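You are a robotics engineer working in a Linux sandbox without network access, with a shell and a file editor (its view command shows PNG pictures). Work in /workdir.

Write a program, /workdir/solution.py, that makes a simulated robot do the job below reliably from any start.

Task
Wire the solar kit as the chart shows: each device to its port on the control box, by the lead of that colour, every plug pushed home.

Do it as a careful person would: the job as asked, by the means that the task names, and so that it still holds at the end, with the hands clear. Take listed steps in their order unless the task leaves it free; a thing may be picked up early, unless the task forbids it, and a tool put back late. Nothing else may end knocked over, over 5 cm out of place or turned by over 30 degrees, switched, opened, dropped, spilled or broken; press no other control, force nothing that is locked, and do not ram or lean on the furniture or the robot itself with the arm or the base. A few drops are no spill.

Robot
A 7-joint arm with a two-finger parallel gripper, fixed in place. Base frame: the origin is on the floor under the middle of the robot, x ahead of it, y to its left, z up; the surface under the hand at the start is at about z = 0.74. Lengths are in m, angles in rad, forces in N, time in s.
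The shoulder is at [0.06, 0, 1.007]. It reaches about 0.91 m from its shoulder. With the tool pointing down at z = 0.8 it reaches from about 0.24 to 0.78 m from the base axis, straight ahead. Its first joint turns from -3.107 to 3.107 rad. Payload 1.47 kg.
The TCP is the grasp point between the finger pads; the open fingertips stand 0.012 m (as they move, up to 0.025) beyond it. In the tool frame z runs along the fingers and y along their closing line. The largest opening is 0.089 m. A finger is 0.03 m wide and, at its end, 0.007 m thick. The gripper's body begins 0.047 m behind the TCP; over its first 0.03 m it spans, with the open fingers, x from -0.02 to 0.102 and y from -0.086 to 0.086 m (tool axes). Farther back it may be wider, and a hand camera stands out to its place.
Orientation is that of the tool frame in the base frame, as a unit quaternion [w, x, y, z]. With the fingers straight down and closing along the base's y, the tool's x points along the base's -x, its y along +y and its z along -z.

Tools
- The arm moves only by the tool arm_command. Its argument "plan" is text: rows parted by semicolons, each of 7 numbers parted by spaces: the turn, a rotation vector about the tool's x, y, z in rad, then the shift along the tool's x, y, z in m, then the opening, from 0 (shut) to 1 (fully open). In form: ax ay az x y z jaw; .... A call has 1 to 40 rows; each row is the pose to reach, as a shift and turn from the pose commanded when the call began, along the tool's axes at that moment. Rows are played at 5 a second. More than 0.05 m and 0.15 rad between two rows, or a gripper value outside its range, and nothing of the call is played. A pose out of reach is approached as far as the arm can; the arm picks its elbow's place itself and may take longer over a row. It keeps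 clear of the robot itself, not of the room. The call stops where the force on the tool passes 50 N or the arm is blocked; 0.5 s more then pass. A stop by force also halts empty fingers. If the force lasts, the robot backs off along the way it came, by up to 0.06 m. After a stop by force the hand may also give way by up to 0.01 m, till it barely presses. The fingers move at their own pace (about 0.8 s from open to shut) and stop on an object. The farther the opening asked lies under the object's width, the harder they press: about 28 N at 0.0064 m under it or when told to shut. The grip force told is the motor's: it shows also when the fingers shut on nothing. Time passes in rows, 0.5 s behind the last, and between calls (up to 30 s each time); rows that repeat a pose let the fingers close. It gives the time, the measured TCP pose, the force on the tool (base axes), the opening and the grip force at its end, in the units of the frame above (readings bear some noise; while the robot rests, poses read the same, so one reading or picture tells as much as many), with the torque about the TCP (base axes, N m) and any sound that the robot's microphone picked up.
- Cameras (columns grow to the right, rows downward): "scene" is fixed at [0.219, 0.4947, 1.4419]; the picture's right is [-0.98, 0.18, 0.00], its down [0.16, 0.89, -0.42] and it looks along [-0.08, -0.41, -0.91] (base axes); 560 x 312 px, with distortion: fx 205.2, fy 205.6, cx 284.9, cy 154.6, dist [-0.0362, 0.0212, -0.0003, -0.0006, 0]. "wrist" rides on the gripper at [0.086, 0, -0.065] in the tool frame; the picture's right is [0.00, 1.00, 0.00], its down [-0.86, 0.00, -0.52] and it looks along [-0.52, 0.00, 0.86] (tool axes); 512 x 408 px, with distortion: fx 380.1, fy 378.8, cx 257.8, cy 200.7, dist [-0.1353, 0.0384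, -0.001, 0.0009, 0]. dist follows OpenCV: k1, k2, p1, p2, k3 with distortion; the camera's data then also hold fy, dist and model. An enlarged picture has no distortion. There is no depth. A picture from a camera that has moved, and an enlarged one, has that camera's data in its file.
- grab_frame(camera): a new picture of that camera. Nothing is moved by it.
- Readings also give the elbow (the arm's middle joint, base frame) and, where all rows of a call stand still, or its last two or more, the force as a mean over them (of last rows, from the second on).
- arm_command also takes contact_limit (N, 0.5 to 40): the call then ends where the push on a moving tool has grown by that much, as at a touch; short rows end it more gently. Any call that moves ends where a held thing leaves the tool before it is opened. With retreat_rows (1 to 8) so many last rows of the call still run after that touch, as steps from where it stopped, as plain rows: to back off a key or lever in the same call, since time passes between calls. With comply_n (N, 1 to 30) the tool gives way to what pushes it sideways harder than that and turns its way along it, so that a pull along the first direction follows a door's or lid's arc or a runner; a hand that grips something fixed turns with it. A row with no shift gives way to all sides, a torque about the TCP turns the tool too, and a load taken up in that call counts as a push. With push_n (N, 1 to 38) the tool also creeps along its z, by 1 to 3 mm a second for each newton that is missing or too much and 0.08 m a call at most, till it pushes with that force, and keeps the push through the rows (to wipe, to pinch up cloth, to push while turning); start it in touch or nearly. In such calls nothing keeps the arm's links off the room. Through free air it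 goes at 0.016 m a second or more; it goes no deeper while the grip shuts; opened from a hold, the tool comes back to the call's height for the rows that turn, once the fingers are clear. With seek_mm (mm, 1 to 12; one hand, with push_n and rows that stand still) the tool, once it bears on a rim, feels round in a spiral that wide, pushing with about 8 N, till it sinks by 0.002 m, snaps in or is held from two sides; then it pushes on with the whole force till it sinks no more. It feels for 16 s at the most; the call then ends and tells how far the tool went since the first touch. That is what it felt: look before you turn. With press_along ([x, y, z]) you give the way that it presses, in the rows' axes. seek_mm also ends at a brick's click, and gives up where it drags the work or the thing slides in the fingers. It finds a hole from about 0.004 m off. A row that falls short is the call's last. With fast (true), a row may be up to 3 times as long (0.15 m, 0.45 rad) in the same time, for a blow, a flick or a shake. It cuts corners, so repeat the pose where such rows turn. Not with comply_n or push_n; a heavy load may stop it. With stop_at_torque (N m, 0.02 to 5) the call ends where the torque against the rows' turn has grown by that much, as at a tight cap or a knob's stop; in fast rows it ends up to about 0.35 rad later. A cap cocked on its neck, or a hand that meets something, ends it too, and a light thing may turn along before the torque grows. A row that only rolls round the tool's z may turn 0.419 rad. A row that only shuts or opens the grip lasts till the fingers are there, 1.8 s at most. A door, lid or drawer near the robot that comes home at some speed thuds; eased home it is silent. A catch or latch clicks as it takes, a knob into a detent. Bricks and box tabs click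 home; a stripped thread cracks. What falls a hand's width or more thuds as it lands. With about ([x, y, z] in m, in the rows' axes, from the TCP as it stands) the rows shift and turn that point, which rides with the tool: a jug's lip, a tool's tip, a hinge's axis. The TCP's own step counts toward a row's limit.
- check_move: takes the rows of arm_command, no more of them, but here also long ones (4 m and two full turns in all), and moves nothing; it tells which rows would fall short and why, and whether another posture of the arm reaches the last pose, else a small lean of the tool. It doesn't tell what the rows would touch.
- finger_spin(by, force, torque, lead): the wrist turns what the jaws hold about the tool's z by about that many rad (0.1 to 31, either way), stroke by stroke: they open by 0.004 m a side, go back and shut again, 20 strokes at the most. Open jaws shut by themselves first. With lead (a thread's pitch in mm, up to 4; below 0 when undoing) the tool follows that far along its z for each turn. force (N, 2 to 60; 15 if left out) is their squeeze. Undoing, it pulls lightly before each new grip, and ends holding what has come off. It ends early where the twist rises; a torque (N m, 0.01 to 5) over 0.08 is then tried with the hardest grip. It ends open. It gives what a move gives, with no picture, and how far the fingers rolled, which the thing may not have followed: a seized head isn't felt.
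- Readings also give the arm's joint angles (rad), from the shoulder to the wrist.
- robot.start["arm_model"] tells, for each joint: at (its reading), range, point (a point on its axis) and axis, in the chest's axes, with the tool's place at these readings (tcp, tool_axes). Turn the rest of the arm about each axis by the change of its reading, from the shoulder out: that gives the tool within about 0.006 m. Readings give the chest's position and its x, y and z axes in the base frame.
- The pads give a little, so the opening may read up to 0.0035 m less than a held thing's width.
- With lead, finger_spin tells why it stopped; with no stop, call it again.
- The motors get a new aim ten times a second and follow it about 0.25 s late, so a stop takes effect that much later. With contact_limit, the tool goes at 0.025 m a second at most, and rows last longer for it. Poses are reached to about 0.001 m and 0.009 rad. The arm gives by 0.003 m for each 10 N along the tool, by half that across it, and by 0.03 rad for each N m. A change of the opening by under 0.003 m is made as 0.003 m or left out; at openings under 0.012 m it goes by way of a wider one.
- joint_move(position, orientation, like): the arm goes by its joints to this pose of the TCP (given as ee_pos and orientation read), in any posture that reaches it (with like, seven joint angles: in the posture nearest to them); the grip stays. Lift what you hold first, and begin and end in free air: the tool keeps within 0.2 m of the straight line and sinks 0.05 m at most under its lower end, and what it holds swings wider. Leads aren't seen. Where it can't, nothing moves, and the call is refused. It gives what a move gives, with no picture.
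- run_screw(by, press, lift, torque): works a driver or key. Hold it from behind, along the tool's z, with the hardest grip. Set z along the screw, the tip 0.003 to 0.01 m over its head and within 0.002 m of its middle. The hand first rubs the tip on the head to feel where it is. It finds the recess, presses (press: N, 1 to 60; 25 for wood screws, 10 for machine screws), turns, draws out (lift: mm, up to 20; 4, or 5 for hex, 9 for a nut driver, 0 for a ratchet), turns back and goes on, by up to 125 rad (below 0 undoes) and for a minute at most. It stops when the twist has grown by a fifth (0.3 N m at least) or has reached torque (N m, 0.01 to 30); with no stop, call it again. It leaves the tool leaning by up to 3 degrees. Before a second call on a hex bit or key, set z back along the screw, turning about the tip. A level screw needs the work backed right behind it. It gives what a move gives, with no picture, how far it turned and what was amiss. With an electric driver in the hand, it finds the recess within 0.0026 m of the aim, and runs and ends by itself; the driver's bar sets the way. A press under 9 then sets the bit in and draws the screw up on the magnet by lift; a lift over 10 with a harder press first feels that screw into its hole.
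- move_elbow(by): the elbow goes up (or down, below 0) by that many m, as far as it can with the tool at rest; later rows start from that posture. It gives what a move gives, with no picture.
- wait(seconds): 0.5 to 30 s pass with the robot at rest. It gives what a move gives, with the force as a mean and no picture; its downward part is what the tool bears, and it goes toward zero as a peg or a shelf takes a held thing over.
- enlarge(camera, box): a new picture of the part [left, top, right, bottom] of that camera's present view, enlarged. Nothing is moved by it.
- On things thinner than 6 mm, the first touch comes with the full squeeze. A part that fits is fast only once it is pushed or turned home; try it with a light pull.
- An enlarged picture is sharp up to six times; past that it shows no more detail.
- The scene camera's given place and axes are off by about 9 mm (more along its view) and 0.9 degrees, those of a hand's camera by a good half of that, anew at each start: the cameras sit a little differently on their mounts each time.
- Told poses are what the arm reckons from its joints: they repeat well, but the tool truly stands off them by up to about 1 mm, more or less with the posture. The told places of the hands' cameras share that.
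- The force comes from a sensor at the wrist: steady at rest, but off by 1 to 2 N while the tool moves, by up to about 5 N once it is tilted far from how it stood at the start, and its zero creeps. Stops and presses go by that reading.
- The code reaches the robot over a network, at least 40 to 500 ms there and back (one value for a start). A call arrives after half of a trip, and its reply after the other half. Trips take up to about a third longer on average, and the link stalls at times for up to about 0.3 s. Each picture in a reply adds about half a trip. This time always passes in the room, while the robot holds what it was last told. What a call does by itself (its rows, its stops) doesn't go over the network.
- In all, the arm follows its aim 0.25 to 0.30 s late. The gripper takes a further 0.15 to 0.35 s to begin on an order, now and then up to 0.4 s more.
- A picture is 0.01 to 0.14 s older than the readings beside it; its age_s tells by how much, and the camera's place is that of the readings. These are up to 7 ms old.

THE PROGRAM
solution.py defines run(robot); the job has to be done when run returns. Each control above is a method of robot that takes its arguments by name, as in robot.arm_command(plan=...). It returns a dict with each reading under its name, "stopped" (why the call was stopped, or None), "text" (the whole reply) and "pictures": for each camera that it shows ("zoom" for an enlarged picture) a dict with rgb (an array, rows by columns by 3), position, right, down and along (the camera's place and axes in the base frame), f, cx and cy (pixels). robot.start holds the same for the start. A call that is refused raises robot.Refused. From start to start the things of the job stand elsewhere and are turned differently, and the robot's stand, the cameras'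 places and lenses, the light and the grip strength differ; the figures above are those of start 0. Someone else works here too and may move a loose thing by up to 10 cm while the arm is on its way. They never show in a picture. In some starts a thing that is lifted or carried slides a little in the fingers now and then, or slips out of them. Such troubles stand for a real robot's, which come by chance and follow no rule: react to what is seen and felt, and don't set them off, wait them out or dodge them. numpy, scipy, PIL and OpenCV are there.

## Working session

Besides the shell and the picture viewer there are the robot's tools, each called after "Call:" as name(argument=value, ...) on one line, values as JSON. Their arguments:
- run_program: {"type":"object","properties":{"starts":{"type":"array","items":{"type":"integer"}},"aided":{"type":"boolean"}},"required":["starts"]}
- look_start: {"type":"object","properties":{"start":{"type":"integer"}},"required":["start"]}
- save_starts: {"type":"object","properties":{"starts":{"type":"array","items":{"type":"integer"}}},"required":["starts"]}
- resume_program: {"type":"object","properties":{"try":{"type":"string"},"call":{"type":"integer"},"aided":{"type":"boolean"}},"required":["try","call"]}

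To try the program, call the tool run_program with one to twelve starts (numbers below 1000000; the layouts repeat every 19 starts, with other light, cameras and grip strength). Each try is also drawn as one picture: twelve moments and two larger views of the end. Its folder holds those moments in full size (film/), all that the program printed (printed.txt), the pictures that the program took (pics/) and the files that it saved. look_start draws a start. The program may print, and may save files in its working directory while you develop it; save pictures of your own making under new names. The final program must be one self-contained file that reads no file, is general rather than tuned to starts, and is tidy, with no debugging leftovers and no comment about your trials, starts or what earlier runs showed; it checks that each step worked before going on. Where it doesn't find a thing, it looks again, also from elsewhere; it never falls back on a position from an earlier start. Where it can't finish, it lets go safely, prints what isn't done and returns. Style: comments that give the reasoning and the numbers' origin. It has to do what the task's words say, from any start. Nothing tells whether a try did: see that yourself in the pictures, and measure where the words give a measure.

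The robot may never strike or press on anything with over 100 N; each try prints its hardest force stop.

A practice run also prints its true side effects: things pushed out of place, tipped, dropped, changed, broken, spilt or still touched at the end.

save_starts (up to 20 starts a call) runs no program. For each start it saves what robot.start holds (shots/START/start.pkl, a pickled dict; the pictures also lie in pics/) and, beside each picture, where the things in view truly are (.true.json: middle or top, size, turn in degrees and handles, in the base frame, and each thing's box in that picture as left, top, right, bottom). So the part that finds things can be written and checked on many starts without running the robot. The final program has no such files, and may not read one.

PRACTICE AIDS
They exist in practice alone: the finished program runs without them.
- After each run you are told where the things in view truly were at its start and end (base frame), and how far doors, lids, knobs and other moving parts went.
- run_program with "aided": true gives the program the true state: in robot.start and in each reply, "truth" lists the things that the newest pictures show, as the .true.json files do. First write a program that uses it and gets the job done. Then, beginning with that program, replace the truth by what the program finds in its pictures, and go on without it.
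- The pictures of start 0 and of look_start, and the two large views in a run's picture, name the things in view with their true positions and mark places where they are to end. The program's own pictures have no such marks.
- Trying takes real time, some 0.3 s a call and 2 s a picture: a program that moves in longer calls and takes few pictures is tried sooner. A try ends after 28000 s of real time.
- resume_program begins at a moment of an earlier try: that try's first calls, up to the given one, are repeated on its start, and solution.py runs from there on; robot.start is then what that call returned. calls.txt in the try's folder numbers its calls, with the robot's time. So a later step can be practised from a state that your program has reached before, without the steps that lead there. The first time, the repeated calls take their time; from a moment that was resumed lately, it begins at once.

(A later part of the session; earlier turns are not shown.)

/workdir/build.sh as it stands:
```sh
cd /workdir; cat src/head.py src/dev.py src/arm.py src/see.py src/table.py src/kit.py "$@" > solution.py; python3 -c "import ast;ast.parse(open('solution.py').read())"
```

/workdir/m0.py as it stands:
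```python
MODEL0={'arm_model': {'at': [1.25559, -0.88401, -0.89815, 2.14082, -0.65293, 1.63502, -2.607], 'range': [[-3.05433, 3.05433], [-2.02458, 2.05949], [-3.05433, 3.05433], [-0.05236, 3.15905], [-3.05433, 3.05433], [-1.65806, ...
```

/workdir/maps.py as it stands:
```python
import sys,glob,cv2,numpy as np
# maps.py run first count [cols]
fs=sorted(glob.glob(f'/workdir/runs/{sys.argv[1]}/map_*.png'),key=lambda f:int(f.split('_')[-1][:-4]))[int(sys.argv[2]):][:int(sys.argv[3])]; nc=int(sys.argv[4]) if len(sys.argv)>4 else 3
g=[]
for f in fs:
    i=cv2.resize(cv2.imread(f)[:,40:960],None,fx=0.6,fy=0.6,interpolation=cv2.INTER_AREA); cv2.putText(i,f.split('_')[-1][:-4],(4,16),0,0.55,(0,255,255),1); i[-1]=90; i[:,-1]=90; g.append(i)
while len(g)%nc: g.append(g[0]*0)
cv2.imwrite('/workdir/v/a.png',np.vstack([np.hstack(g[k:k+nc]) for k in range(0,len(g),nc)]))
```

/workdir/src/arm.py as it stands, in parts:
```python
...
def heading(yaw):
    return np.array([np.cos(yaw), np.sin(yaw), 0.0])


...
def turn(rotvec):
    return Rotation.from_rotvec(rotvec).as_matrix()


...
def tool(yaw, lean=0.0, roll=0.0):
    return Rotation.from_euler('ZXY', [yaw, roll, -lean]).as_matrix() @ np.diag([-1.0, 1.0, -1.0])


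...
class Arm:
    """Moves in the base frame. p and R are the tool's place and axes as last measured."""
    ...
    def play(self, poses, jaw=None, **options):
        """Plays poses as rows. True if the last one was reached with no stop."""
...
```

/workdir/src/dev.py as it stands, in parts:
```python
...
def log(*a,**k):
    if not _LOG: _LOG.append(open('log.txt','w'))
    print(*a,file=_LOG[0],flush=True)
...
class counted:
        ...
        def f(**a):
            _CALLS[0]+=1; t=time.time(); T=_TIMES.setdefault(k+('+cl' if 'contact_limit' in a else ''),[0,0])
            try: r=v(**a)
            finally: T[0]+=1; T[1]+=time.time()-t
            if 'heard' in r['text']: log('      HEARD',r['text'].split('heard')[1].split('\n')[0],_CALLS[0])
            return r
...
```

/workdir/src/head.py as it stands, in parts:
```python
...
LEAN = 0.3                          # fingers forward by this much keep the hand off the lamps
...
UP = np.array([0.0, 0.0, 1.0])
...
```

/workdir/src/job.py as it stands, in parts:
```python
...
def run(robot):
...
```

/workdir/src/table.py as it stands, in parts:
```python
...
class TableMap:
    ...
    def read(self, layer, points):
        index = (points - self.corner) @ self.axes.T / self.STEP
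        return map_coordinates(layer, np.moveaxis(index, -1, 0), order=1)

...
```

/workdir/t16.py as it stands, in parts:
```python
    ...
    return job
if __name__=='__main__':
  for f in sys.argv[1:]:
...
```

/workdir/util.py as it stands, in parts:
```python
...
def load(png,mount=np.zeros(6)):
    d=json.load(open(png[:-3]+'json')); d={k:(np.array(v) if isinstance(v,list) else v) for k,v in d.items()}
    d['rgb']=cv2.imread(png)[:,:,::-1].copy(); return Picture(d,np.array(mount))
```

```bash
cd /workdir; for s in 20 28 31 21 22 24; do python3 sm.py 025_start$s | tr '\n' ';' | sed 's/TIMES.*//'; echo; done
```

```text
== 025_start20;29 IN w(-8,-17)USB:;38 IN w(-7,-17)USB:;47 IN w(-7,-17)USB:;56 IN y(-17,-5)SOLAR: home F14;95 IN y(-9,32)panel: DOUBT solar panel stuck F28;145 IN g(-10,10)FAN: home F9;182 IN g(-24,-30)fan: home F14;216 body w(-7,-17):;225 IN b(-26,10)LAMP 2: home F11;262 IN b(-21,-29)tube: home F22;299 rake w(-7,-17):;316 IN r(-26,-15)LAMP 1: home F14;354 IN r(-10,31)round: home F16;394 IN w(-17,-14)USB: STOP(force) STOP(force);414 body w(-17,-14): STOP(force) STOP(force) STOP(stopped in row 1: the held thing left the to) STOP(force) STOP(force) STOP(force) thud 428;436 cord w(-18,-14):;459 IN w(-16,-35)USB: op20.2;477 IN w(-16,-35)USB: op20.2;495 IN w(-16,-35)USB: op20.2;513 body w(-17,-7):;534 IN w(-21,-4)USB: home F10;570 IN w(-13,-36)radio: op10.8;588 IN w(-13,-36)radio: op11.2;606 IN w(-13,-35)radio: op11.2;624 body w(-12,-36): op10.8;640 cord w(-12,-35): op2.9;660 IN w(-8,-35)radio: op11.2;678 IN w(-8,-35)radio: op11.2;697 IN w(-8,-35)radio: op11.2;715 body w(-8,-35): op11.2;732 cord w(-8,-35): op2.9;752 IN w(-10,-36)radio: op10.8;770 IN w(-10,-36)radio: op10.8;788 IN w(-10,-36)radio: op11.2;806 body w(-10,-36):;815 cord w(-10,-36): op2.9 |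 check round lamp -0.0015881263 | check solar panel 0.0040937531 NOTE press solar panel pressed-stuck F-0;END ['solar panel', 'radio'] real 2545;
== 025_start28;29 IN w(-7,-16)USB: home F13;69 IN w(-15,-36)radio: home F13;108 IN g(-10,0)FAN:;117 IN g(-10,0)FAN:;126 IN g(-10,0)FAN:;135 IN y(-19,-4)SOLAR: home F11;172 IN y(-12,31)panel: home F18;210 body g(-10,0):;231 IN g(-15,-32)FAN: home F12;269 IN g(-19,-34)fan: home F12;307 IN b(-24,7)LAMP 2: home F12;345 IN b(-14,-33)tube: stuck F28 pressed-home F29;400 IN r(-28,-11)LAMP 1: home F9;437 IN r(-14,30)round: home F16 | check radio -0.003339351856180 | check tube lamp -0.00196173283 | check USB port -0.001750735864 | check round lamp -0.0017589895;END [] real 1827;
== 025_start31;36 IN w(-13,-17)USB: home F11;76 IN w(-17,-35)radio: home F15;113 IN y(-13,-7)SOLAR: home F10;150 IN y(-26,32)panel: home F12;186 rake g(-5,15):;203 IN g(-9,14)FAN: home F12;243 IN g(-13,-33)fan: home F15;280 IN r(-28,-9)LAMP 1: STOP(None [-0.0076 -0.1847  0.0001] [ 0.6 -0.6 -0) STOP(None [-0.3155 -0.0937  0.4251] [ 0.5 -0.5 -0) thud, thud 294;302 cord b(-26,12):;323 IN b(-15,-2)LAMP 2: home F13;363 IN b(-16,-28)tube: home F27 NOTE idle NOTE idle NOTE idle | check radio -0.001804072165283 | check tube lamp -0.00243389761 | check USB port -0.002862046626;END ['LAMP 1 port', 'round lamp'] real 1730;
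== 025_start21;28 IN g(-10,3)FAN: home F11;66 IN g(-20,-34)fan: home F8;100 IN y(-19,1)SOLAR: home F14;139 IN y(-14,32)panel: home F12;176 IN w(-13,-7)USB: thud, thud, thud, thud 187 stuck F19;229 IN w(-15,-35)USB: stuck F17;282 IN w(-14,-33)USB: REF op11.2;302 IN w(-14,-33)USB: op10.9;321 IN w(-14,-33)USB: op11.2;340 body w(-14,-33): REF op11.2;357 cord w(-14,-33): op2.7;379 IN w(-17,2)USB: mis;389 IN w(-17,2)USB: mis;400 IN w(-17,2)USB: mis;411 body w(-17,2):;431 IN w(-18,12)USB: op11.2;447 IN w(-18,12)USB: op11.2;463 IN w(-19,12)USB: op11.2;479 IN w(-17,-19)USB: stuck F8;530 body w(-13,-24):;545 IN w(-13,-24)USB:;562 IN w(-13,-25)USB:;579 IN w(-13,-25)USB:;595 IN w(-33,7)USB: mis;605 IN b(-30,11)LAMP 2: STOP(stopped in row 3: the held thing left the to);622 IN b(-25,11)LAMP 2: missed F11 missed F9 missed F13 stuck F20;710 IN b(-16,-34)LAMP 2: home F12;748 IN b(-13,-31)tube: stuck F31 pressed-home F17;800 body w(-7,-5):;820 IN w(-15,-2)USB: mis;830 IN w(-15,-2)USB: mis;840 IN w(-15,-2)USB: mis;850 body w(-15,-2):;870 IN w(-33,7)USB: mis;880 IN w(-17,-14)USB: op11.2;897 IN w(-33,7)USB: mis | check SOLAR port 0.00224863894;END ['LAMP 1 port', 'USB port', 'round lamp', 'radio'] real 5888;
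== 025_start22;30 IN w(-10,-18)USB:;39 IN w(-10,-18)USB:;48 IN w(-10,-18)USB: home F12;87 body w(-20,-30):;106 IN w(-23,-30)radio: home F20;147 IN y(-10,-6)SOLAR: home F12;185 IN y(-20,32)panel: home F9;221 IN g(-9,7)FAN:;230 IN g(-9,7)FAN: home F8;266 IN g(-22,-31)fan: home F9;300 IN r(-23,-20)LAMP 1: home F10;340 IN r(-19,33)round: home F12;376 IN b(-24,-4)LAMP 2: home F20;415 body b(-14,-26):;434 IN b(-16,-28)tube: home F12 | check radio -0.003646430167447 | check tube lamp -0.00253743575 | check USB port -0.002230925338;END [] real 1821;
== 025_start24;29 IN w(-12,-13)USB: home F11;67 IN w(-12,-38)radio: home F11;105 IN g(-9,9)FAN: missed F9 stuck F20;162 body g(-10,-36):;183 IN g(-17,11)FAN: home F16;221 body g(-13,-34):;240 IN g(-17,-35)fan: missed F14 missed F15 missed F14 missed F17 missed F15 missed F18 missed F17 missed F15 missed F17 missed F16 missed F19 missed F14;437 body g(-10,-29):;456 body g(-9,-31):;476 IN g(-14,-36)fan: missed F18 missed F18 missed F19 missed F15 missed F16 missed F14 missed F15 missed F14 missed F15 missed F17 missed F15 missed F18;678 IN g(-10,-28)fan: missed F18 home F10;731 IN y(-27,17)SOLAR: home F9;769 IN b(-25,-2)LAMP 2: home F12;805 IN b(-13,-34)tube: home F24;842 IN r(-28,-15)LAMP 1: home F10;879 IN r(-23,29)round: home F14;915 IN y(-15,30)panel: home F10 | check radio -0.004975414665665 | check tube lamp -0.00210682952 | check USB port -0.001625020007 | check round lamp -0.0027553406;END [] real 2933;
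```

```bash
cd /workdir && L=runs/025_start20/log.txt; grep -n -A3 "call 29 \|call 38 " $L | cut -c1-150; grep -n -A42 "call 95 " $L | cut -c1-130; echo; grep -n -A12 "call 280 " runs/025_start31/log.txt | cut -c1-200;  grep -B1 "call 280 " runs/025_start31/log.txt | head -1
```

```text
23:>> plug in white [-0.0753 -0.17  ] USB port t 53.5 call 29 real 57
24-      NOREACH [ 0.4761 -0.0549  0.8483]
25-   yellow 2 [(-0.168, -0.05, -2.1, 1.27), (-0.129, -0.072, -2.1, 1.25)]
26-   red 2 [(-0.26, -0.154, 2.2, 1.42), (-0.224, -0.13, 2.1, 1.42)]
--
31:>> plug in white [-0.0744 -0.168 ] USB port t 65.2 call 38 real 71
32-      NOREACH [ 0.4769 -0.053   0.8483]
33-   yellow 2 [(-0.168, -0.05, -2.1, 1.28), (-0.129, -0.072, -2.1, 1.26)]
34-   red 2 [(-0.224, -0.131, 2.1, 1.42), (-0.26, -0.154, 2.2, 1.42)]
71:>> plug in yellow [-0.093   0.3214] solar panel t 174.2 call 95 real 293
72-    fit [-0.0017 -0.0019 -0.0005] mismatch 0.06 call 100
73-      stop: stopped in row 7: the force on the tool changed by as much as was aske [ 0.     -0.0002  0.0036] [-0.1  0.   0.8]
74-    lowered 0.0006 [-0.1  0.   0.8]
75-    opening 0.0130
76-  measure solar panel []
77-  measure solar panel [('0.27', 'pale', array([-0.0039, -0.0129,  0.    ]))]
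78-DOUBT solar panel
79-       [-0.4 -0.2  0.6] [0. 0. 0.]
80-       [ 1.7  0.5 -0.7] [-0.2 -0.1 -0.1]
81-       [ 3.6 -0.1  0.2] [-0.2  0.1  0.1]
82-       [5.3 0.  0.1] [-1.4 -0.4  0.1]
83-       [ 5.8  0.  -0.1] [-3.2 -0.3  0.2]
84-       [ 6.2  0.1 -0.5] [-4.4 -0.4 -0.5]
85-       [ 6.5  0.2 -0.4] [-6.8 -1.4  0.5]
86-       [ 8.2 -0.5 -0.6] [-7.5 -2.  -0.2]
87-       [ 8.7  0.  -0.4] [-10.1  -3.4   0.8]
88-       [ 9.   0.6 -0.5] [-10.3  -2.4  -0.6]
89-       [ 9.2  0.7 -0.6] [-12.6  -2.5  -0.4]
90-       [ 9.8  0.8 -0.3] [-14.   -1.   -1.6]
91-       [10.3  1.2 -0.1] [-16.   -0.4  -1.2]
92-       [10.2  1.2  0. ] [-16.9  -0.1   0. ]
93-       [10.8  1.3 -0.1] [-18.8   0.5   0.3]
94-       [11.   1.2 -0. ] [-20.2   1.6  -0.9]
95-       [11.1  0.6  0. ] [-22.    2.4  -0.9]
96-       [11.4  0.7  0.1] [-25.5   1.1   0.4]
97-       [11.6  0.6  0.2] [-26.4   1.8   0.4]
98-       [13.1  0.4 -0.2] [-28.4   1.4   1.7]
99-    insert stuck end [-1.9 -0.6  0.8] aim [ 0.     -0.0001  0.0011] call 131
100-      stop: stopped in row 3: the force on the tool changed by as much as was aske [ 0.0322 -0.0065  0.0054] [-1.3  2.2  0.7]
101-   red 2 [(-0.26, -0.155, 2.2, 1.42), (-0.224, -0.131, 2.1, 1.42)]
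102-   blue 2 [(-0.261, 0.096, -1.7, 1.37), (-0.222, 0.09, -1.4, 1.37)]
103-   green 2 [(-0.097, 0.102, -1.9, 1.33), (-0.071, 0.058, -2.0, 1.24)]
104-   white 2 [(-0.075, -0.169, 1.1, 1.44), (-0.033, -0.188, 1.1, 1.41)]
105-    landing [-0.24 -0.33] swing 2.0 radius 0.42
106->> plug in green [-0.0967  0.1024] FAN port t 253.9 call 145 real 462
107-    fit [-0.0001 -0.0024 -0.0012] mismatch 0.05 call 150
108-      stop: stopped in row 7: the force on the tool changed by as much as was aske [0.0004 0.0007 0.0033] [-0.2  0.   0.7]
109-    lowered 0.0003 [-0.2  0.   0.7]
110-    opening 0.0133
111-  measure FAN port [('0.92', 'dark', array([-0.0013,  0.0003,  0.    ]))]
112-       [-0.1 -0.2 -0.6] [0. 0. 0.]
113-       [ 1.8 -0.2  0.6] [ 0.2 -0.1  0. ]

174:>> plug in red [-0.2784 -0.0881] LAMP 1 port t 623.5 call 280 real 1058
175-    fit [ 0.0003 -0.0006 -0.0008] mismatch 0.07 call 283
176-      stop: stopped in row 7: the force on the tool changed by as much as was aske [0.0003 0.     0.0032] [ 0.6 -0.2  0.7]
177-    lowered 0.0002 [ 0.6 -0.2  0.7]
178-    opening 0.0127
179-      stop: None [-0.0076 -0.1847  0.0001] [ 0.6 -0.6 -0.2]
180-      stop: None [-0.3155 -0.0937  0.4251] [ 0.5 -0.5 -0.3]
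181-      HEARD : thud, thud 294
182-   red 2 []
183-   blue 2 [(-0.243, 0.108, -2.1, 1.37), (-0.258, 0.12, -2.0, 1.36)]
184-    landing [-0.15  0.3 ] swing 0.4 radius 0.42
185->> move by cord blue [-0.2583  0.1199]  t 710.4 call 302 real 1229
186-      stop: stopped in row 7: the force on the tool changed by as much as was aske [-0.0004  0.0002  0.0034] [ 0.5 -0.3  0.2]
    landing [-0.24  0.31] swing 5.4 radius 0.33
```

```bash
cd /workdir && grep -A400 "call 240 " runs/025_start24/log.txt | grep -v "^ *\[" | grep -v "^   [a-z]" | head -22 | cut -c1-150; grep -A60 "call 678 " runs/025_start24/log.txt | grep -v "^ *\[" | head -9 | cut -c1-150;  grep "device" runs/025_start24/log.txt; grep "insert home" runs/025_start24/log.txt | cut -c1-80; python3 maps.py 025_start21 3 6 2
```

```text
>> plug in green [-0.171  -0.3473] desk fan t 506.4 call 240 real 1006
    fit [ 0.0002 -0.0007 -0.0028] mismatch 0.05 call 244
      stop: stopped in row 7: the force on the tool changed by as much as was aske [0.0003 0.     0.003 ] [-1.1 -0.4  0.7]
    lowered -0.0000 [-1.1 -0.4  0.7]
    opening 0.0126
  measure desk fan [('0.90', 'teal', array([-0.0004,  0.0004,  0.    ]))]
    insert missed end [-5.8 -0.1  1. ] aim [0.     0.0002 0.0012] call 262
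    insert missed end [-5.8  0.1  2.2] aim [0.     0.0002 0.0024] call 276
    insert missed end [-6.  -0.1 -0.1] aim [0.     0.0002 0.    ] call 290
    insert missed end [-5.9  1.6  0.8] aim [0.     0.0014 0.0012] call 305
    insert missed end [-6.1 -1.5  1. ] aim [ 0.     -0.001   0.0012] call 320
    insert missed end [-6.1  0.9  2.3] aim [0.     0.0014 0.0024] call 335
    insert missed end [-5.8 -1.7  1.9] aim [ 0.     -0.001   0.0024] call 350
    insert missed end [-5.8  1.3 -0. ] aim [0.     0.0014 0.    ] call 364
    insert missed end [-6.1 -0.9 -0.3] aim [ 0.    -0.001  0.   ] call 379
    insert missed end [-5.9 -0.5  3.9] aim [0.     0.0002 0.0036] call 393
    insert missed end [-5.9  2.6  1.3] aim [0.     0.0026 0.0018] call 407
    insert missed end [-5.8 -2.1  1.8] aim [ 0.     -0.0022  0.0018] call 421
>> move by body green [-0.103  -0.2929]  t 720.6 call 437 real 1395
    lowered 0.0044 [-0.1 -1.3 -0.2]
    opening 0.0129
>> move by body green [-0.0908 -0.3112]  t 749.1 call 456 real 1440
>> plug in green [-0.1012 -0.285 ] desk fan t 1014.2 call 678 real 1928
    fit [-0.001   0.0005  0.0017] mismatch 0.03 call 683
      stop: stopped in row 7: the force on the tool changed by as much as was aske [ 0.0002 -0.0004  0.0032] [ 0.6 -1.  -0.4]
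    lowered 0.0002 [ 0.6 -1.  -0.4]
    opening 0.0129
  measure desk fan [('0.89', 'teal', array([ 0.0001, -0.    ,  0.    ]))]
    insert missed end [-7.8 -0.4 -0.9] aim [0.     0.0002 0.0012] call 703
      HEARD : snap 720
    insert home end [-1.1  0.5  2.2] aim [0.     0.0002 0.0024] call 720
  device solar panel [0.0004 0.2948] 0.85
  device round lamp [-0.0003  0.1747] 0.96
  device tube lamp [ 0.0003 -0.1649] 0.96
  device desk fan [-0.0002 -0.2752] 0.96
  device radio [-0.0006 -0.4052] 0.89
    insert home end [-1.9  0.   1. ] aim [0.     0.     0.0012] call 57
    insert home end [-0.3  0.4  1.2] aim [0.     0.     0.0011] call 95
    insert home end [-0.4  0.6  1.5] aim [0.     0.0001 0.0011] call 211
    insert home end [-1.1  0.5  2.2] aim [0.     0.0002 0.0024] call 720
    insert home end [-0.6  0.7  1.7] aim [0.     0.0002 0.0014] call 758
    insert home end [-1.5  0.3  1.2] aim [0.     0.0003 0.0014] call 795
    insert home end [-0.2  0.1  0.3] aim [0.     0.0003 0.0014] call 831
    insert home end [-1.3  0.   0.7] aim [0.     0.0003 0.0013] call 868
    insert home end [0.  0.5 1.2] aim [0.     0.0003 0.0012] call 904
    insert home end [-3.   0.7  0.7] aim [0.     0.0003 0.0012] call 941
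```

```bash
cd /workdir && L=runs/025_start21/log.txt; f(){ grep -A$2 "call $1 real" $L | awk '/^ *\[/{gsub(/[][]/,""); printf "%s:%s,%s,%s ", $1,$4,$5,$6; next} /^ *out/{gsub(/[][]/,""); printf "o%s:%s ", $2,$5; next} /measure|insert|HEARD|^box/{print substr($0,1,110)}'; echo; }; f 176 42; f 229 42; f 479 40; grep -B7 "call 176 real" $L | cut -c1-120; L=runs/025_start20/log.txt; grep -A22 "NOTE press" $L | awk '/^ *\[/{gsub(/[][]/,""); printf "%s:%s,%s,%s ", $1,$4,$5,$6; next} {print substr($0,1,100)}'; ls runs/025_start20/pics | sed -n 24,40p | tr '\n' ' '
```

```text
      HEARD : thud, thud, thud, thud 187
  measure USB port [('0.76', None, array([0.0006, 0.0007, 0.    ]))]
-0.2:0.,0.,0. 1.1:0.3,-0.2,-0.2 3.1:0.1,-0.2,-0.3 4.2:-2.3,-0.1,-0.5 5.4:-4.,-0.3,-1.8 6.7:-4.2,0.1,-3.2 7.5:-6.5,-0.3,-3.4 8.:-9.4,-0.9,-2.9 8.2:-13.,-1.6,-0.5 8.7:-17.2,-1.8,1.6 9.4:-18.9,-2.5,0.9 10.7:-17.7,-0.7,0.9 13.:-19.1,-2.4,2.1 14.4:-18.5,-2.9,0.4 16.8:-17.7,-3.8,-1.1     insert stuck end [ 1.8 -2.4  0.1] aim [0.     0.0007 0.0011] call 208
o16.6:-1.4 o16.5:0.7 o16.4:5.5 o14.6:6.8 o13.2:8.7 o3.3:-0.6 o-0.6:0.5 box 0.9675761294890084 [0.4455 0.4729 0.775 ] 0.5890354769739268
  measure USB port [('0.73', None, array([-0.0003,  0.0002,  0.    ]))]
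0.1:0.,0.,0. 
  measure USB port [('0.73', None, array([-0.0003,  0.0002,  0.    ]))]
0.1:0.,0.,0. 1.8:0.1,-0.1,0. 3.5:0.,0.,-0.1 5.4:0.,0.6,-3. 6.7:-1.8,-0.1,-0.1 7.4:-4.1,-1.3,-0.3 7.9:-5.9,-0.5,-0.1 8.4:-8.2,-0.4,0.6 8.5:-11.4,0.3,0.4 9.5:-13.2,0.6,-0.8 9.7:-15.,0.3,-0.3 11.7:-14.,1.,-2. 14.4:-14.1,-0.3,-2.6 15.2:-17.1,-3.,-0.5 20.:-11.2,-4.8,-2.5     insert stuck end [ 5.  -2.3  0.7] aim [0.     0.0007 0.0011] call 260
o19.8:-0. o19.1:3.7 o16.4:2.6 o14.2:3.2 o10.1:3.7 o5.3:0.1 o3.1:0.1 o-0.1:0.1 box 0.963807800288402 [0.4442 0.4742 0.775 ] 0.599538643166565

  measure USB port [('0.73', None, array([-0.0014, -0.0002,  0.    ]))]
0.9:0.,0.,0. 2.1:0.1,0.2,-0.1 4.:0.3,0.1,-0.3 5.9:0.4,-0.,-0.2 7.4:0.,0.,0. 8.4:-2.5,0.5,-0.6 8.5:-5.8,-1.2,0.2 10.9:-3.4,-0.3,-4.2 10.9:-6.2,-0.2,-6.2 13.:-4.,0.8,-9.7 14.:-3.8,-1.1,-10.7 16.2:-5.8,-4.5,-11.1 17.:-7.6,-7.2,-10.4 19.7:-6.4,-8.2,-11.3     insert stuck end [ 4.9 -2.8 -1.1] aim [0.     0.0007 0.0011] call 508
o18.9:-3.7 o14.5:-4.4 o11.3:-2.5 o10.9:-1.8 o10.7:-6.2 o6.1:0.2 o3.4:0.3 o-0.4:0.1 box 0.9675297517751911 [0.4442 0.4754 0.775 ] 0.6054993699343344

      HEARD : snap 165
       [12.1  0.1 -0.5] [-10.5   1.4   0.1]
    insert home end [-2.9  1.8  1.3] aim [0.     0.0005 0.0011] call 165
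   red 2 [(-0.265, -0.144, 2.4, 1.42), (-0.281, -0.157, 2.2, 1.41)]
   blue 2 [(-0.252, 0.114, -1.5, 1.37), (-0.297, 0.113, -1.5, 1.34)]
   white 2 [(-0.132, -0.066, 1.2, 1.43), (-0.097, -0.066, 1.3, 1.41)]
    landing [-0.22 -0.35] swing 4.8 radius 0.33
>> plug in white [-0.1321 -0.0657] USB port t 403.4 call 176 real 740
NOTE press solar panel
0.6:0.,0.,0. 2.5:0.4,0.2,-0.1 3.6:-0.5,0.1,-0.2 4.9:-1.8,-0.6,0.4 5.1:-4.7,-1.2,0. 5.1:-5.9,-1.,-0.3 11.5:1.,0.7,-0.3 13.1:1.,-0.3,0.8 13.8:-1.2,-1.5,1. 16.1:0.,0.,0.7     insert pressed-stuck call 862
END ['solar panel', 'radio'] real 2545
TIMES {'joint_move': (186, 301), 'grab_frame': (109, 67), 'arm_command': (428, 929), 'enlarge': (49,
030_wrist.png 033_wrist.json 033_wrist.png 035_wrist.json 035_wrist.png 041_wrist.json 041_wrist.png 044_wrist.json 044_wrist.png 046_wrist.json 046_wrist.png 052_wrist.json 052_wrist.png 055_wrist.json 055_wrist.png 057_wrist.json 057_wrist.png 
```

View /workdir/v/a.png

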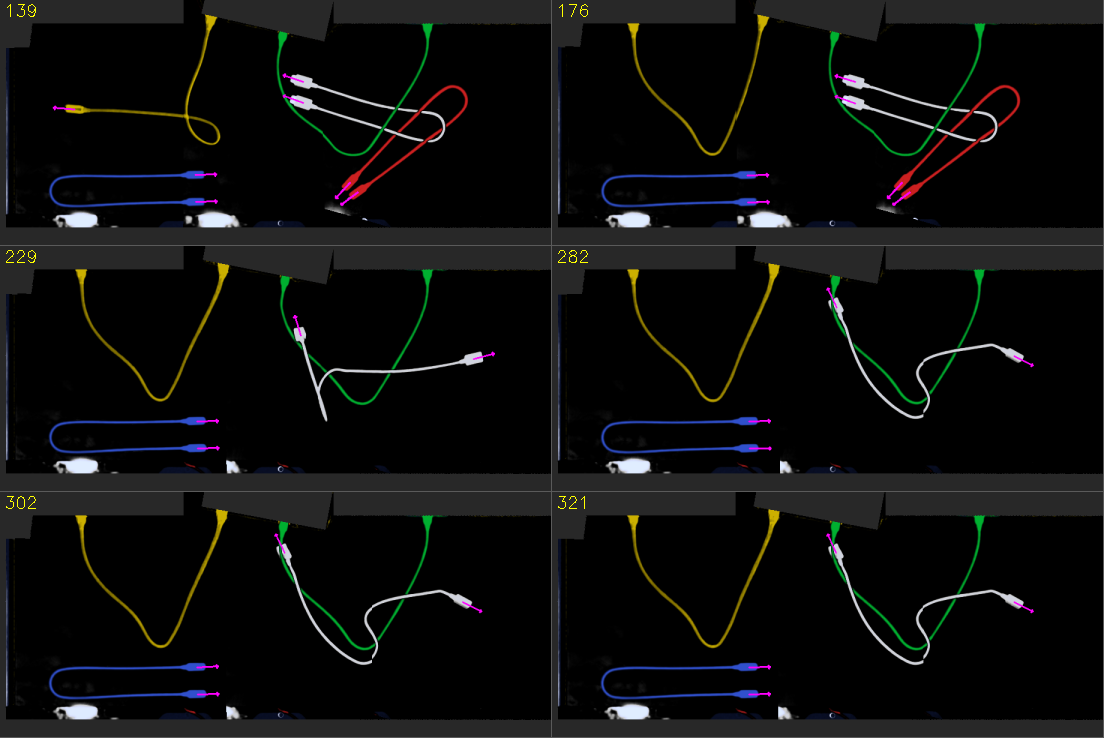

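```bash
cd /workdir && cat > usb.py <<'EOF'
import re,glob,os,sys,cv2,numpy as np
ims=[]
for r in sys.argv[1:]:
    L=open(f'runs/{r}/log.txt').read().split('\n>>')
    calls=[l.split() for l in open(f'runs/{r}/calls.txt')]
    for blk in L[1:]:
        h=blk.split('\n')[0]
        if 'plug in white' not in h or 'insert' not in blk: continue
        rows=re.findall(r'^\s+\[\s*(\S+)\s+\S+\s+\S+\s*\] \[\s*(\S+)\s+(\S+)\s+([^\s\]]+)',blk,re.M)
        print(r[2:],h.split(']')[1].split(' t ')[0],re.findall(r'insert (\w+)',blk),' '.join('%.1f:%.0f'%(float(a),-float(b)) for a,b,c,d in rows if -float(b)>1.5)[:130])
        end=int(re.search(r'insert.*call (\d+)',blk)[1]); c0=int(re.search(r'call (\d+)',h)[1])
        en=[int(c[0]) for c in calls if c[-1]=='enlarge' and c0<int(c[0])<end]
        k=[int(c[0]) for c in calls if c[-1] in('enlarge','grab_frame')]
        fs=sorted(glob.glob(f'runs/{r}/pics/*.png'))
        ims.append((r,en,h))
        print('   ',en,len(k),len(fs)) if len(ims)==1 else None
EOF
python3 usb.py 025_start20 025_start21 025_start22 025_start24 025_start28 025_start31 023_start1 023_start4 023_start9 023_start12; ls runs/025_start21/pics | grep png | head -30 | tr '\n' ' '; grep -c . runs/025_start21/calls.txt; head -12 runs/025_start21/calls.txt
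```

```text
5_start20  USB port ['home'] 5.3:3 6.5:4 7.6:6 7.9:9 9.6:10 11.7:9
    [537, 547] 158 160
5_start21  USB port ['stuck'] 4.2:2 5.4:4 6.7:4 7.5:6 8.0:9 8.2:13 8.7:17 9.4:19 10.7:18 13.0:19 14.4:18 16.8:18
5_start21  USB port ['stuck'] 6.7:2 7.4:4 7.9:6 8.4:8 8.5:11 9.5:13 9.7:15 11.7:14 14.4:14 15.2:17 20.0:11
5_start21  USB port ['stuck'] 8.4:2 8.5:6 10.9:3 10.9:6 13.0:4 14.0:4 16.2:6 17.0:8 19.7:6
5_start22  USB port ['home'] 6.7:2 7.8:4 8.6:5 9.4:8 10.2:11 10.6:12 14.0:9
5_start22  radio ['home'] 6.4:2 7.3:6 8.2:6 8.9:8 9.1:9 9.3:11 9.4:12 9.5:14 9.8:17 9.8:19 11.7:18 13.3:20
5_start24  USB port ['home'] 6.4:4 7.2:6 7.9:8 8.6:10 9.2:11 10.9:9 13.1:9
5_start24  radio ['home'] 7.5:3 8.1:6 9.1:8 9.6:9 10.3:11 12.6:9 13.2:11 14.7:10
5_start28  USB port ['home'] 8.0:4 8.8:6 9.2:9 9.6:10 10.4:13 12.8:9 14.3:10
5_start28  radio ['home'] 8.1:3 8.9:5 9.3:6 9.4:9 10.9:10 11.0:11 11.5:13 15.3:10
5_start31  USB port ['home'] 8.0:5 8.3:7 8.9:8 9.5:9 10.3:11 12.3:9 14.3:10
5_start31  radio ['home'] 6.8:2 7.5:4 7.8:6 8.6:8 9.4:9 9.8:11 10.7:12 10.8:15 13.9:12
3_start1  radio ['home'] 6.2:3 6.2:6 7.8:6 8.6:6 9.4:9 9.6:10 10.1:11 10.4:13 14.0:9
3_start1  USB port ['stuck'] 7.2:2 8.0:5 8.7:6 9.1:10 10.1:10 10.3:13 11.2:15 12.7:13 14.8:11 15.2:13 17.3:10 19.2:9
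3_start4  radio ['home'] 6.1:4 6.6:5 7.4:7 7.8:9 8.6:10 8.8:10 9.1:12 9.5:15 10.0:16 13.8:10
3_start4  USB port ['home'] 7.7:3 8.6:6 9.4:8 10.1:10 10.7:12 12.4:11 14.4:9
3_start9  radio ['home'] 7.4:2 8.1:5 8.4:7 9.5:8 10.0:9 10.5:12 11.7:10 13.0:10 15.2:10
3_start9  USB port ['stuck'] 4.9:2 5.9:4 7.0:7 7.4:10 7.5:13 9.0:14 9.0:15 10.3:14 12.3:14 14.0:12 15.3:13 17.2:13 18.1:13
3_start12  radio ['home'] 6.0:2 6.7:4 7.6:5 7.7:7 8.7:8 9.0:11 9.4:13 9.8:15 13.4:10
3_start12  USB port ['home'] 6.2:2 7.4:5 8.5:7 8.8:9 9.7:10 10.0:11 11.8:9 13.2:10
000_scene.png 000_wrist.png 002_wrist.png 006_zoom.png 009_zoom.png 013_zoom.png 015_zoom.png 020_zoom.png 023_zoom.png 026_zoom.png 028_zoom.png 032_wrist.png 035_wrist.png 037_wrist.png 041_zoom.png 056_zoom.png 082_wrist.png 084_wrist.png 087_wrist.png 091_zoom.png 100_zoom.png 122_wrist.png 124_wrist.png 126_wrist.png 130_zoom.png 141_zoom.png 166_wrist.png 168_wrist.png 170_wrist.png 176_zoom.png 914
1 2.2 s joint_move
2 2.7 s grab_frame
3 5.7 s arm_command
4 8.0 s joint_move
5 8.4 s enlarge
6 11.2 s joint_move
7 11.6 s enlarge
8 14.7 s arm_command
9 17.2 s joint_move
10 17.6 s enlarge
11 20.1 s joint_move
12 20.5 s enlarge
```

```bash
cd /workdir && sed -n 100,136p runs/025_start20/calls.txt | awk '{printf "%s:%s:%s ",$1,$2,substr($4,1,3)}'; echo; sed -n 183,210p runs/025_start21/calls.txt | awk '{printf "%s:%s:%s ",$1,$2,substr($4,1,3)}'; echo; sed -n 243,264p runs/025_start24/calls.txt | awk '{printf "%s:%s:%s ",$1,$2,substr($4,1,3)}'; echo; sed -n 280,296p runs/025_start31/calls.txt | awk '{printf "%s:%s:%s ",$1,$2,substr($4,1,3)}'; echo; cat m0.py | cut -c1-200; cat cat_im.py | head -20; grep -h "  fit \[.*rms" runs/025_start2[014]/log.txt | awk 'NR%5==0'; python3 - <<'EOF'
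import pickle
for r,c in (('025_start20',95),('025_start21',176),('025_start24',240)):
    S=pickle.load(open(f'/workdir/runs/{r}/state_{c:03d}.pkl','rb')); print(r,S['yaw'],S['box_yaw'],[s[0].round(4).tolist() for s in S['sockets']][4:7])
EOF
ls runs/025_start20/pics | grep png | sed -n 20,32p | tr '\n' ' '
```

```text
100:188.2:enl 101:189.6:arm 102:191.8:arm 103:192.6:arm 104:193.8:arm 105:200.9:arm 106:203.1:arm 107:203.2:enl 108:206.7:arm 109:206.8:enl 110:210.7:arm 111:211.6:arm 112:212.6:arm 113:213.7:arm 114:214.7:arm 115:215.7:arm 116:216.8:arm 117:217.8:arm 118:218.8:arm 119:219.9:arm 120:220.9:arm 121:221.9:arm 122:223.0:arm 123:224.0:arm 124:225.0:arm 125:226.1:arm 126:227.1:arm 127:228.1:arm 128:229.2:arm 129:230.2:arm 130:231.2:arm 131:232.3:arm 132:233.1:arm 133:234.8:arm 134:236.0:arm 135:237.4:arm 136:239.9:arm 
183:422.9:arm 184:424.1:arm 185:425.6:arm 186:450.4:arm 187:458.2:arm 188:460.7:wai 189:465.2:arm 190:467.8:arm 191:468.2:enl 192:472.6:arm 193:473.8:arm 194:475.1:arm 195:476.5:arm 196:477.8:arm 197:479.1:arm 198:480.5:arm 199:481.8:arm 200:483.2:arm 201:484.5:arm 202:485.8:arm 203:487.2:arm 204:488.5:arm 205:489.9:arm 206:491.2:arm 207:492.6:arm 208:493.9:arm 209:495.0:arm 210:496.4:arm 
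243:512.1:joi 244:512.2:enl 245:513.5:arm 246:515.8:arm 247:516.6:arm 248:517.8:arm 249:526.8:arm 250:529.0:arm 251:529.1:enl 252:533.0:arm 253:533.8:arm 254:534.8:arm 255:535.8:arm 256:536.8:arm 257:537.8:arm 258:538.8:arm 259:539.8:arm 260:540.9:arm 261:541.9:arm 262:542.9:arm 263:543.7:arm 264:544.7:arm 
280:623.9:gra 281:627.7:arm 282:633.4:joi 283:633.8:enl 284:635.6:arm 285:638.0:arm 286:639.0:arm 287:640.5:arm 288:663.9:arm 289:670.2:arm 290:672.5:wai 291:673.6:arm 292:695.0:arm 293:696.5:arm 294:698.0:arm 295:699.2:arm 296:702.6:joi 
MODEL0={'arm_model': {'at': [1.25559, -0.88401, -0.89815, 2.14082, -0.65293, 1.63502, -2.607], 'range': [[-3.05433, 3.05433], [-2.02458, 2.05949], [-3.05433, 3.05433], [-0.05236, 3.15905], [-3.05433, 
import sys, cv2, numpy as np
out=sys.argv[1]; nc=int(sys.argv[2]); fs=sys.argv[3:]
ims=[cv2.imread(f) for f in fs]
H=max(i.shape[0] for i in ims); W=max(i.shape[1] for i in ims)
g=[]
for f,i in zip(fs,ims):
    c=np.zeros((H,W,3),np.uint8); c[:i.shape[0],:i.shape[1]]=i
    cv2.putText(c,f.split('/')[-1][:-4],(4,14),0,0.5,(0,255,255),1); g.append(c)
while len(g)%nc: g.append(np.zeros((H,W,3),np.uint8))
cv2.imwrite(out,np.vstack([np.hstack(g[k:k+nc]) for k in range(0,len(g),nc)]))
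  fit [-0.0001 -0.0012 -0.0003 -0.0006 -0.0006  0.0013  0.5512  0.1257  0.7755  0.0811] rms 0.24
  fit [ 0.0018 -0.0092  0.0005 -0.0033  0.0033 -0.0009  0.4417  0.4731  0.7753  0.5636] rms 0.18
  fit [-0.0065 -0.0035  0.0025  0.0043 -0.0015  0.0056  0.518   0.4812  0.7752  0.6587] rms 0.17
025_start20 0.0029856687156488834 0.08105094892724175 [[0.5588, 0.05, 0.775], [0.5553, 0.4216, 0.775], [0.5554, 0.3014, 0.775]]
025_start21 0.7854550517855949 0.5635718446812035 [[0.4825, 0.4089, 0.775], [0.2374, 0.6884, 0.775], [0.3211, 0.6029, 0.775]]
025_start24 0.7865895167411737 0.6601694825993499 [[0.5649, 0.4219, 0.775], [0.3073, 0.6882, 0.775], [0.3919, 0.6029, 0.775]]
057_wrist.png 063_wrist.png 066_wrist.png 068_wrist.png 072_zoom.png 085_zoom.png 108_wrist.png 110_wrist.png 115_wrist.png 121_zoom.png 129_zoom.png 131_zoom.png 164_wrist.png 
```

```bash
cd /workdir && cat > pic.py <<'EOF'
import sys,glob
def pic(r,call):
    k=[int(l.split()[0]) for l in open(f'/workdir/runs/{r}/calls.txt') if l.split()[-1] in('enlarge','grab_frame')]
    fs=sorted(glob.glob(f'/workdir/runs/{r}/pics/*.png'),key=lambda f:int(f.split('/')[-1].split('_')[0]))[2:]
    return fs[k.index(call)]
if __name__=='__main__':
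    import subprocess
    subprocess.run(['python3','/workdir/cat_im.py','/workdir/v/a.png',sys.argv[1]]+[pic(a.split(':')[0],int(c)) for a in sys.argv[2:] for c in a.split(':')[1].split(',')])
EOF
python3 pic.py 3 025_start20:107,109 025_start24:244,251 025_start21:191 025_start28:$(grep -m1 -A12 "call 29 " runs/025_start28/log.txt >/dev/null; awk '$1>36 && $4=="enlarge"{print $1; exit}' runs/025_start28/calls.txt); python3 -c "
import cv2; i=cv2.imread('/workdir/v/a.png'); print(i.shape); cv2.imwrite('/workdir/v/a.png',cv2.resize(i,None,fx=1200/i.shape[1],fy=1200/i.shape[1],interpolation=cv2.INTER_AREA))"
```

```text
(820, 1536, 3)
```

View /workdir/v/a.png

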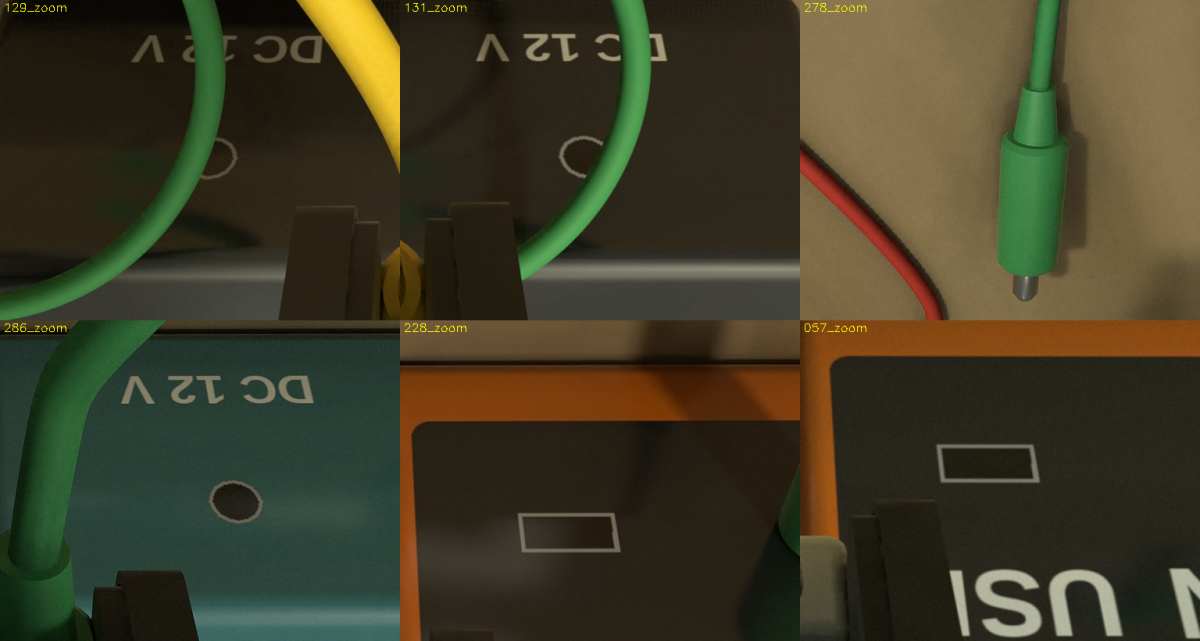

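```bash
cd /workdir && cat > ex21.py <<'EOF'
DOWN=9
def run(robot):
    robot.start.update(MODEL0); robot=counted(robot); arm=Arm(robot); arm.jaw=0
    yaw=0.5636; R=tool(yaw,LEAN); inward=heading(yaw); A=turn(UP*yaw); start=p0=arm.p.copy()
    arm.play([(start,R)]*2); zero=arm.force; touch=None; out=[]
    for _ in range(40):
        f=arm.force-zero; push,gone=-f@inward,(arm.p-p0)@inward
        if push>1.2: out.append('%.1f:%.0f,%.0f,%.0f'%(gone*1e3,push,(f@A)[1],f[2]))
        if arm.snaps: out.append('SNAP'); break
        if touch is None and push>2: touch=gone
        step=0.0018
        if touch is not None:
            want=DOWN*(gone-touch>0.0015 and push>7)
            start=start+np.clip((f+push*inward-UP*want)*0.00015,-0.0006,0.0006)
            if want and f[2]<want-4 and push>11: step=0.0003
        if push>32 or gone>0.018: break
        arm.play([(start+inward*(gone+step),R)]*2)
    print(*out,'z',round((arm.p-p0)[2]*1e3,1))
EOF
sh build.sh m0.py ex21.py
```

```text
(no output)
```

Call:
resume_program(try="025_start21", call=193)

```text
start 21: the program ran to its end; ended at 501 s after 20 calls; force stops 0; side effects: solar red lead a on the floor; solar white lead a is still touched; picture: runs/026_start21/film.png
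truly, at the start (base frame, m): yellow lead middle [0.224, 0.468, 0.742]; red lead middle [0.499, 0.171, 0.744]; red plug middle [0.361, 0.168, 0.746], turned 81.0 degrees; red plug middle [0.363, 0.19, 0.746], turned 93.0 degrees; blue lead middle [0.074, 0.46, 0.742]; green lead middle [0.281, 0.55, 0.742]; white lead middle [0.477, 0.231, 0.744]; white plug middle [0.39, 0.335, 0.745], turned 32.0 degrees; white plug middle [0.425, 0.363, 0.745], turned 29.0 degrees
truly, at the end (base frame, m): red lead middle [0.223, 0.138, 0.03]; green lead middle [0.457, 0.27, 0.755]; green plug middle [0.458, 0.432, 0.776], turned -54.0 degrees; green plug middle [0.629, 0.276, 0.776], turned 135.0 degrees; white lead middle [0.437, 0.27, 0.756]; white plug middle [0.476, 0.4, 0.773], turned -58.0 degrees; white plug middle [0.59, 0.127, 0.745], turned 61.0 degrees; control box middle [0.492, 0.504, 0.793], turned -54.0 degrees; wiring chart middle [0.616, 0.67, 0.891], turned -41.0 degrees
4.9:4,-1,-1 6.4:4,-0,-4 7.0:5,-0,-4 7.6:9,-1,-2 7.7:10,0,-2 8.2:16,-1,0 8.1:18,-2,4 8.0:19,-2,7 8.6:24,-2,11 9.2:28,-3,15 9.8:29,-1,14 12.1:27,0,11 14.1:24,1,8 16.5:22,-0,5 17.9:20,-2,3 18.8:20,-4,3 z -4.0
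```

```bash
cd /workdir && cat > prof.py <<'EOF'
import re,sys,numpy as np
for r in sys.argv[1:]:
    L=open(f'runs/{r}/log.txt').read().split('\n>>'); out={}
    for blk in L[1:]:
        h=blk.split('\n')[0]; m=re.match(r' plug in (\w+) \[.*\] (.*?) t ',h)
        if not m: continue
        rows=[]
        for l in blk.split('\n'):
            q=re.match(r'^\s+\[\s*(\S+)\s+\S+\s+\S+\s*\] \[\s*(\S+)\s+(\S+)\s+([^\s\]]+)',l)
            if q: rows.append([float(x) for x in q.groups()])
            q=re.match(r'\s+insert (\S+)',l)
            if q:
                a=np.array(rows); rows=[]
                if q[1]!='missed' and len(a):
                    F=-a[:,1]; out.setdefault(m[1],[]).append('%s%s %.0f/%.0f'%('P' if 'port' in m[2] else 'D',{'home':'','stuck':'!'}.get(q[1],'p'),F.max(),F[-1]))
    print(r[2:].replace('_start',':').ljust(5),' | '.join(c[0]+' '+' '.join(out[c]) for c in ('yellow','red','blue','green','white') if c in out))
EOF
python3 prof.py $(ls runs | grep -E '^02[1235]_'); grep -A40 "call 376 real" runs/025_start22/log.txt | awk '/^ *\[/{gsub(/[][]/,""); printf "%s:%s,%s,%s ", $1,$4,$5,$6; next} /insert/{exit}'; echo;  grep -A40 "call 363 real" runs/025_start31/log.txt | awk '/^ *\[/{gsub(/[][]/,""); printf "%s:%s,%s,%s ", $1,$4,$5,$6; next} /insert/{exit}'; echo;  grep -A60 "call 748 real" runs/025_start21/log.txt | awk '/^ *\[/{gsub(/[][]/,""); printf "%s:%s,%s,%s ", $1,$4,$5,$6; next} /insert/{print ""}/pressed/{exit}'
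```

```text
1:0   y D 14/13 P 10/10 | r P 16/13 | b P 19/15 D 9/7 | g P 10/8 D 11/10 | w D 13/9 P 13/12
1:1   y D 11/9 P 8/8 | r P 11/11 | g P! 20/18 D 9/9 | w P 10/8 D 18/14
1:12  y D 18/17 P 13/10 | g D 12/12 | w D 14/12
1:4   y D 22/22 P 13/12 | r P 16/16 D 8/8 | b P 17/14 | g P 12/12 D 15/13 | w D 15/11 P 13/10
1:7   y D 20/16 P 9/8 | r P 18/16 D 9/8 | b P 22/16 D 12/12 | g D 10/10 P 9/8 | w D 11/10
1:9   y D 9/9 | g D 14/13 P 11/9 | w P 13/11 D 18/14
2:0   y D 15/12 P 10/10 | r D 16/13 P 9/9 | b D 20/20 P 8/8 | g D 8/8 P 11/10 | w D 15/8 P 14/9
2:1   y D! 25/25 | r D 11/11 P! 19/11 | b D! 26/26 P 10/8 | g D 10/9 P 16/15 | w D 11/9 P! 20/20
2:9   y D 8/8 P 11/11 | r D 12/12 P 8/8 | b D 25/17 P 11/10 | w D 12/10 P! 17/11
3:1   y D 9/8 P 12/9 | r D 9/9 P 10/10 | b D! 25/25 P 10/8 | g D 10/10 P 18/15 | w D 13/9 P! 15/9
3:12  y D 19/18 P 12/10 | r P 16/12 D 9/9 | b D! 28/28 P 14/13 | g D 23/20 P 12/12 | w D 15/10 P 11/10
3:4   y D 22/16 P 14/12 | r P 16/16 D 11/8 | b D 16/14 P 13/10 | g D 13/12 P 14/13 | w D 16/10 P 12/9
3:9   y D 8/8 P 11/11 | r D 12/11 P 9/8 | b D! 25/25 P 15/15 | g D 14/14 P 11/8 | w D 12/10 P! 15/13
5:20  y P 14/12 D! 28/28 | r P 14/11 D 16/14 | b P 11/11 D 22/19 | g P 9/8 D 14/11 | w P 10/9
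5:21  y P 14/12 D 12/10 | b P! 20/20 P 12/11 D! 31/31 Dp 17/17 | g P 11/11 D 8/8 | w P! 19/18 P! 17/11 P! 8/6
5:22  y P 12/12 D 9/9 | r P 10/10 D 12/9 | b P 20/15 D 12/10 | g P 8/8 D 9/8 | w P 12/9 D 20/20
5:24  y P 9/7 D 10/9 | r P 10/10 D 14/12 | b P 12/11 D 24/18 | g P! 20/20 P 16/16 D 10/10 | w P 11/9 D 11/10
5:28  y P 11/10 D 18/14 | r P 9/9 D 16/14 | b P 12/10 D! 28/28 Dp 29/25 | g P 12/10 D 12/9 | w P 13/10 D 13/10
5:31  y P 10/9 D 12/12 | b P 13/13 D 27/21 | g P 12/11 D 15/12 | w P 11/10 D 15/12
-0.3:0.,0.,0. 1.6:0.2,-0.4,0.1 4.1:0.2,-0.2,-0.7 5.2:-0.8,-0.4,-0.3 6.:-2.8,0.7,-0.4 6.8:-4.1,0.4,0.2 7.6:-6.9,-0.2,-0.5 8.2:-9.1,-0.7,-1.1 8.6:-11.2,-1.5,-1.4 9.2:-14.2,-2.,0.4 9.6:-15.6,-0.9,-0.9 10.1:-19.5,-1.,0.8 14.1:-14.6,1.,-0.4 
-0.2:0.,0.,0. 2.2:-0.3,-0.3,-0.1 3.3:-0.3,-0.1,-0.3 5.3:-0.2,-0.4,0.1 6.5:-2.2,0.4,-0.2 7.1:-5.2,-0.9,-0.4 7.8:-8.2,-0.7,0.9 7.8:-10.8,-1.5,0.3 9.:-11.7,-0.9,0.2 9.5:-14.8,-0.8,1. 9.6:-18.1,0.5,1.8 10.3:-20.8,0.4,2.3 11.:-23.3,1.2,1.4 11.2:-24.5,2.2,-1.2 12.7:-26.,1.7,-1. 13.9:-27.4,1.3,-0.5 17.8:-21.1,1.3,-2.6 
0.9:0.,0.,0. 1.8:0.1,0.1,-0.1 4.:0.2,0.1,0. 5.6:0.1,-0.,-0.2 7.3:-0.1,-0.3,-0.4 8.3:-2.3,-0.3,-0.7 9.:-5.3,0.5,-0.4 9.2:-9.8,0.5,1.4 9.3:-12.4,0.4,2.5 11.7:-12.7,0.3,2.2 12.2:-15.6,0.2,3.6 12.8:-18.7,0.6,5.1 13.:-22.5,0.4,5.3 13.1:-24.4,0.5,4.7 13.1:-27.5,0.4,3.2 13.2:-31.,0.1,2.1 
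0.5:0.,0.,0. 1.9:-0.2,0.4,-0.2 3.4:0.1,0.2,0.2 5.3:0.,0.,-0.1 6.:-3.5,0.5,-0.3 6.2:-6.2,0.,-0.5 6.7:-8.5,0.3,-0.4 6.8:-11.9,1.,-0.4 7.2:-14.3,1.7,-0.4 8.7:-16.6,1.9,-0.4 
```

```bash
cd /workdir && sed -n 36,50p runs/025_start28/calls.txt | awk '{printf "%s:%s:%s ",$1,$2,substr($4,1,3)}'; grep -m1 "insert home" runs/025_start28/log.txt; grep "  fit \[.*rms" runs/025_start28/log.txt | tail -1; grep -A30 "call 29 real" runs/025_start28/log.txt | grep -c "^ *\["
```

```text
36:78.3:arm 37:79.3:arm 38:80.7:arm 39:103.7:arm 40:107.5:arm 41:109.7:wai 42:114.8:arm 43:118.0:arm 44:118.2:enl 45:122.3:arm 46:123.2:arm 47:124.4:arm 48:125.5:arm 49:126.8:arm 50:128.0:arm     insert home end [-0.7  0.3  1.1] aim [0.     0.     0.0012] call 58
  fit [-0.0013  0.0009  0.0013 -0.0047  0.0065 -0.0034  0.585  -0.0205  0.7753 -0.1715] rms 0.25
12
```

```bash
cd /workdir && sed -i 's/yaw=0.5636/yaw=-0.1715/' ex21.py && sh build.sh m0.py ex21.py
```

```text
(no output)
```

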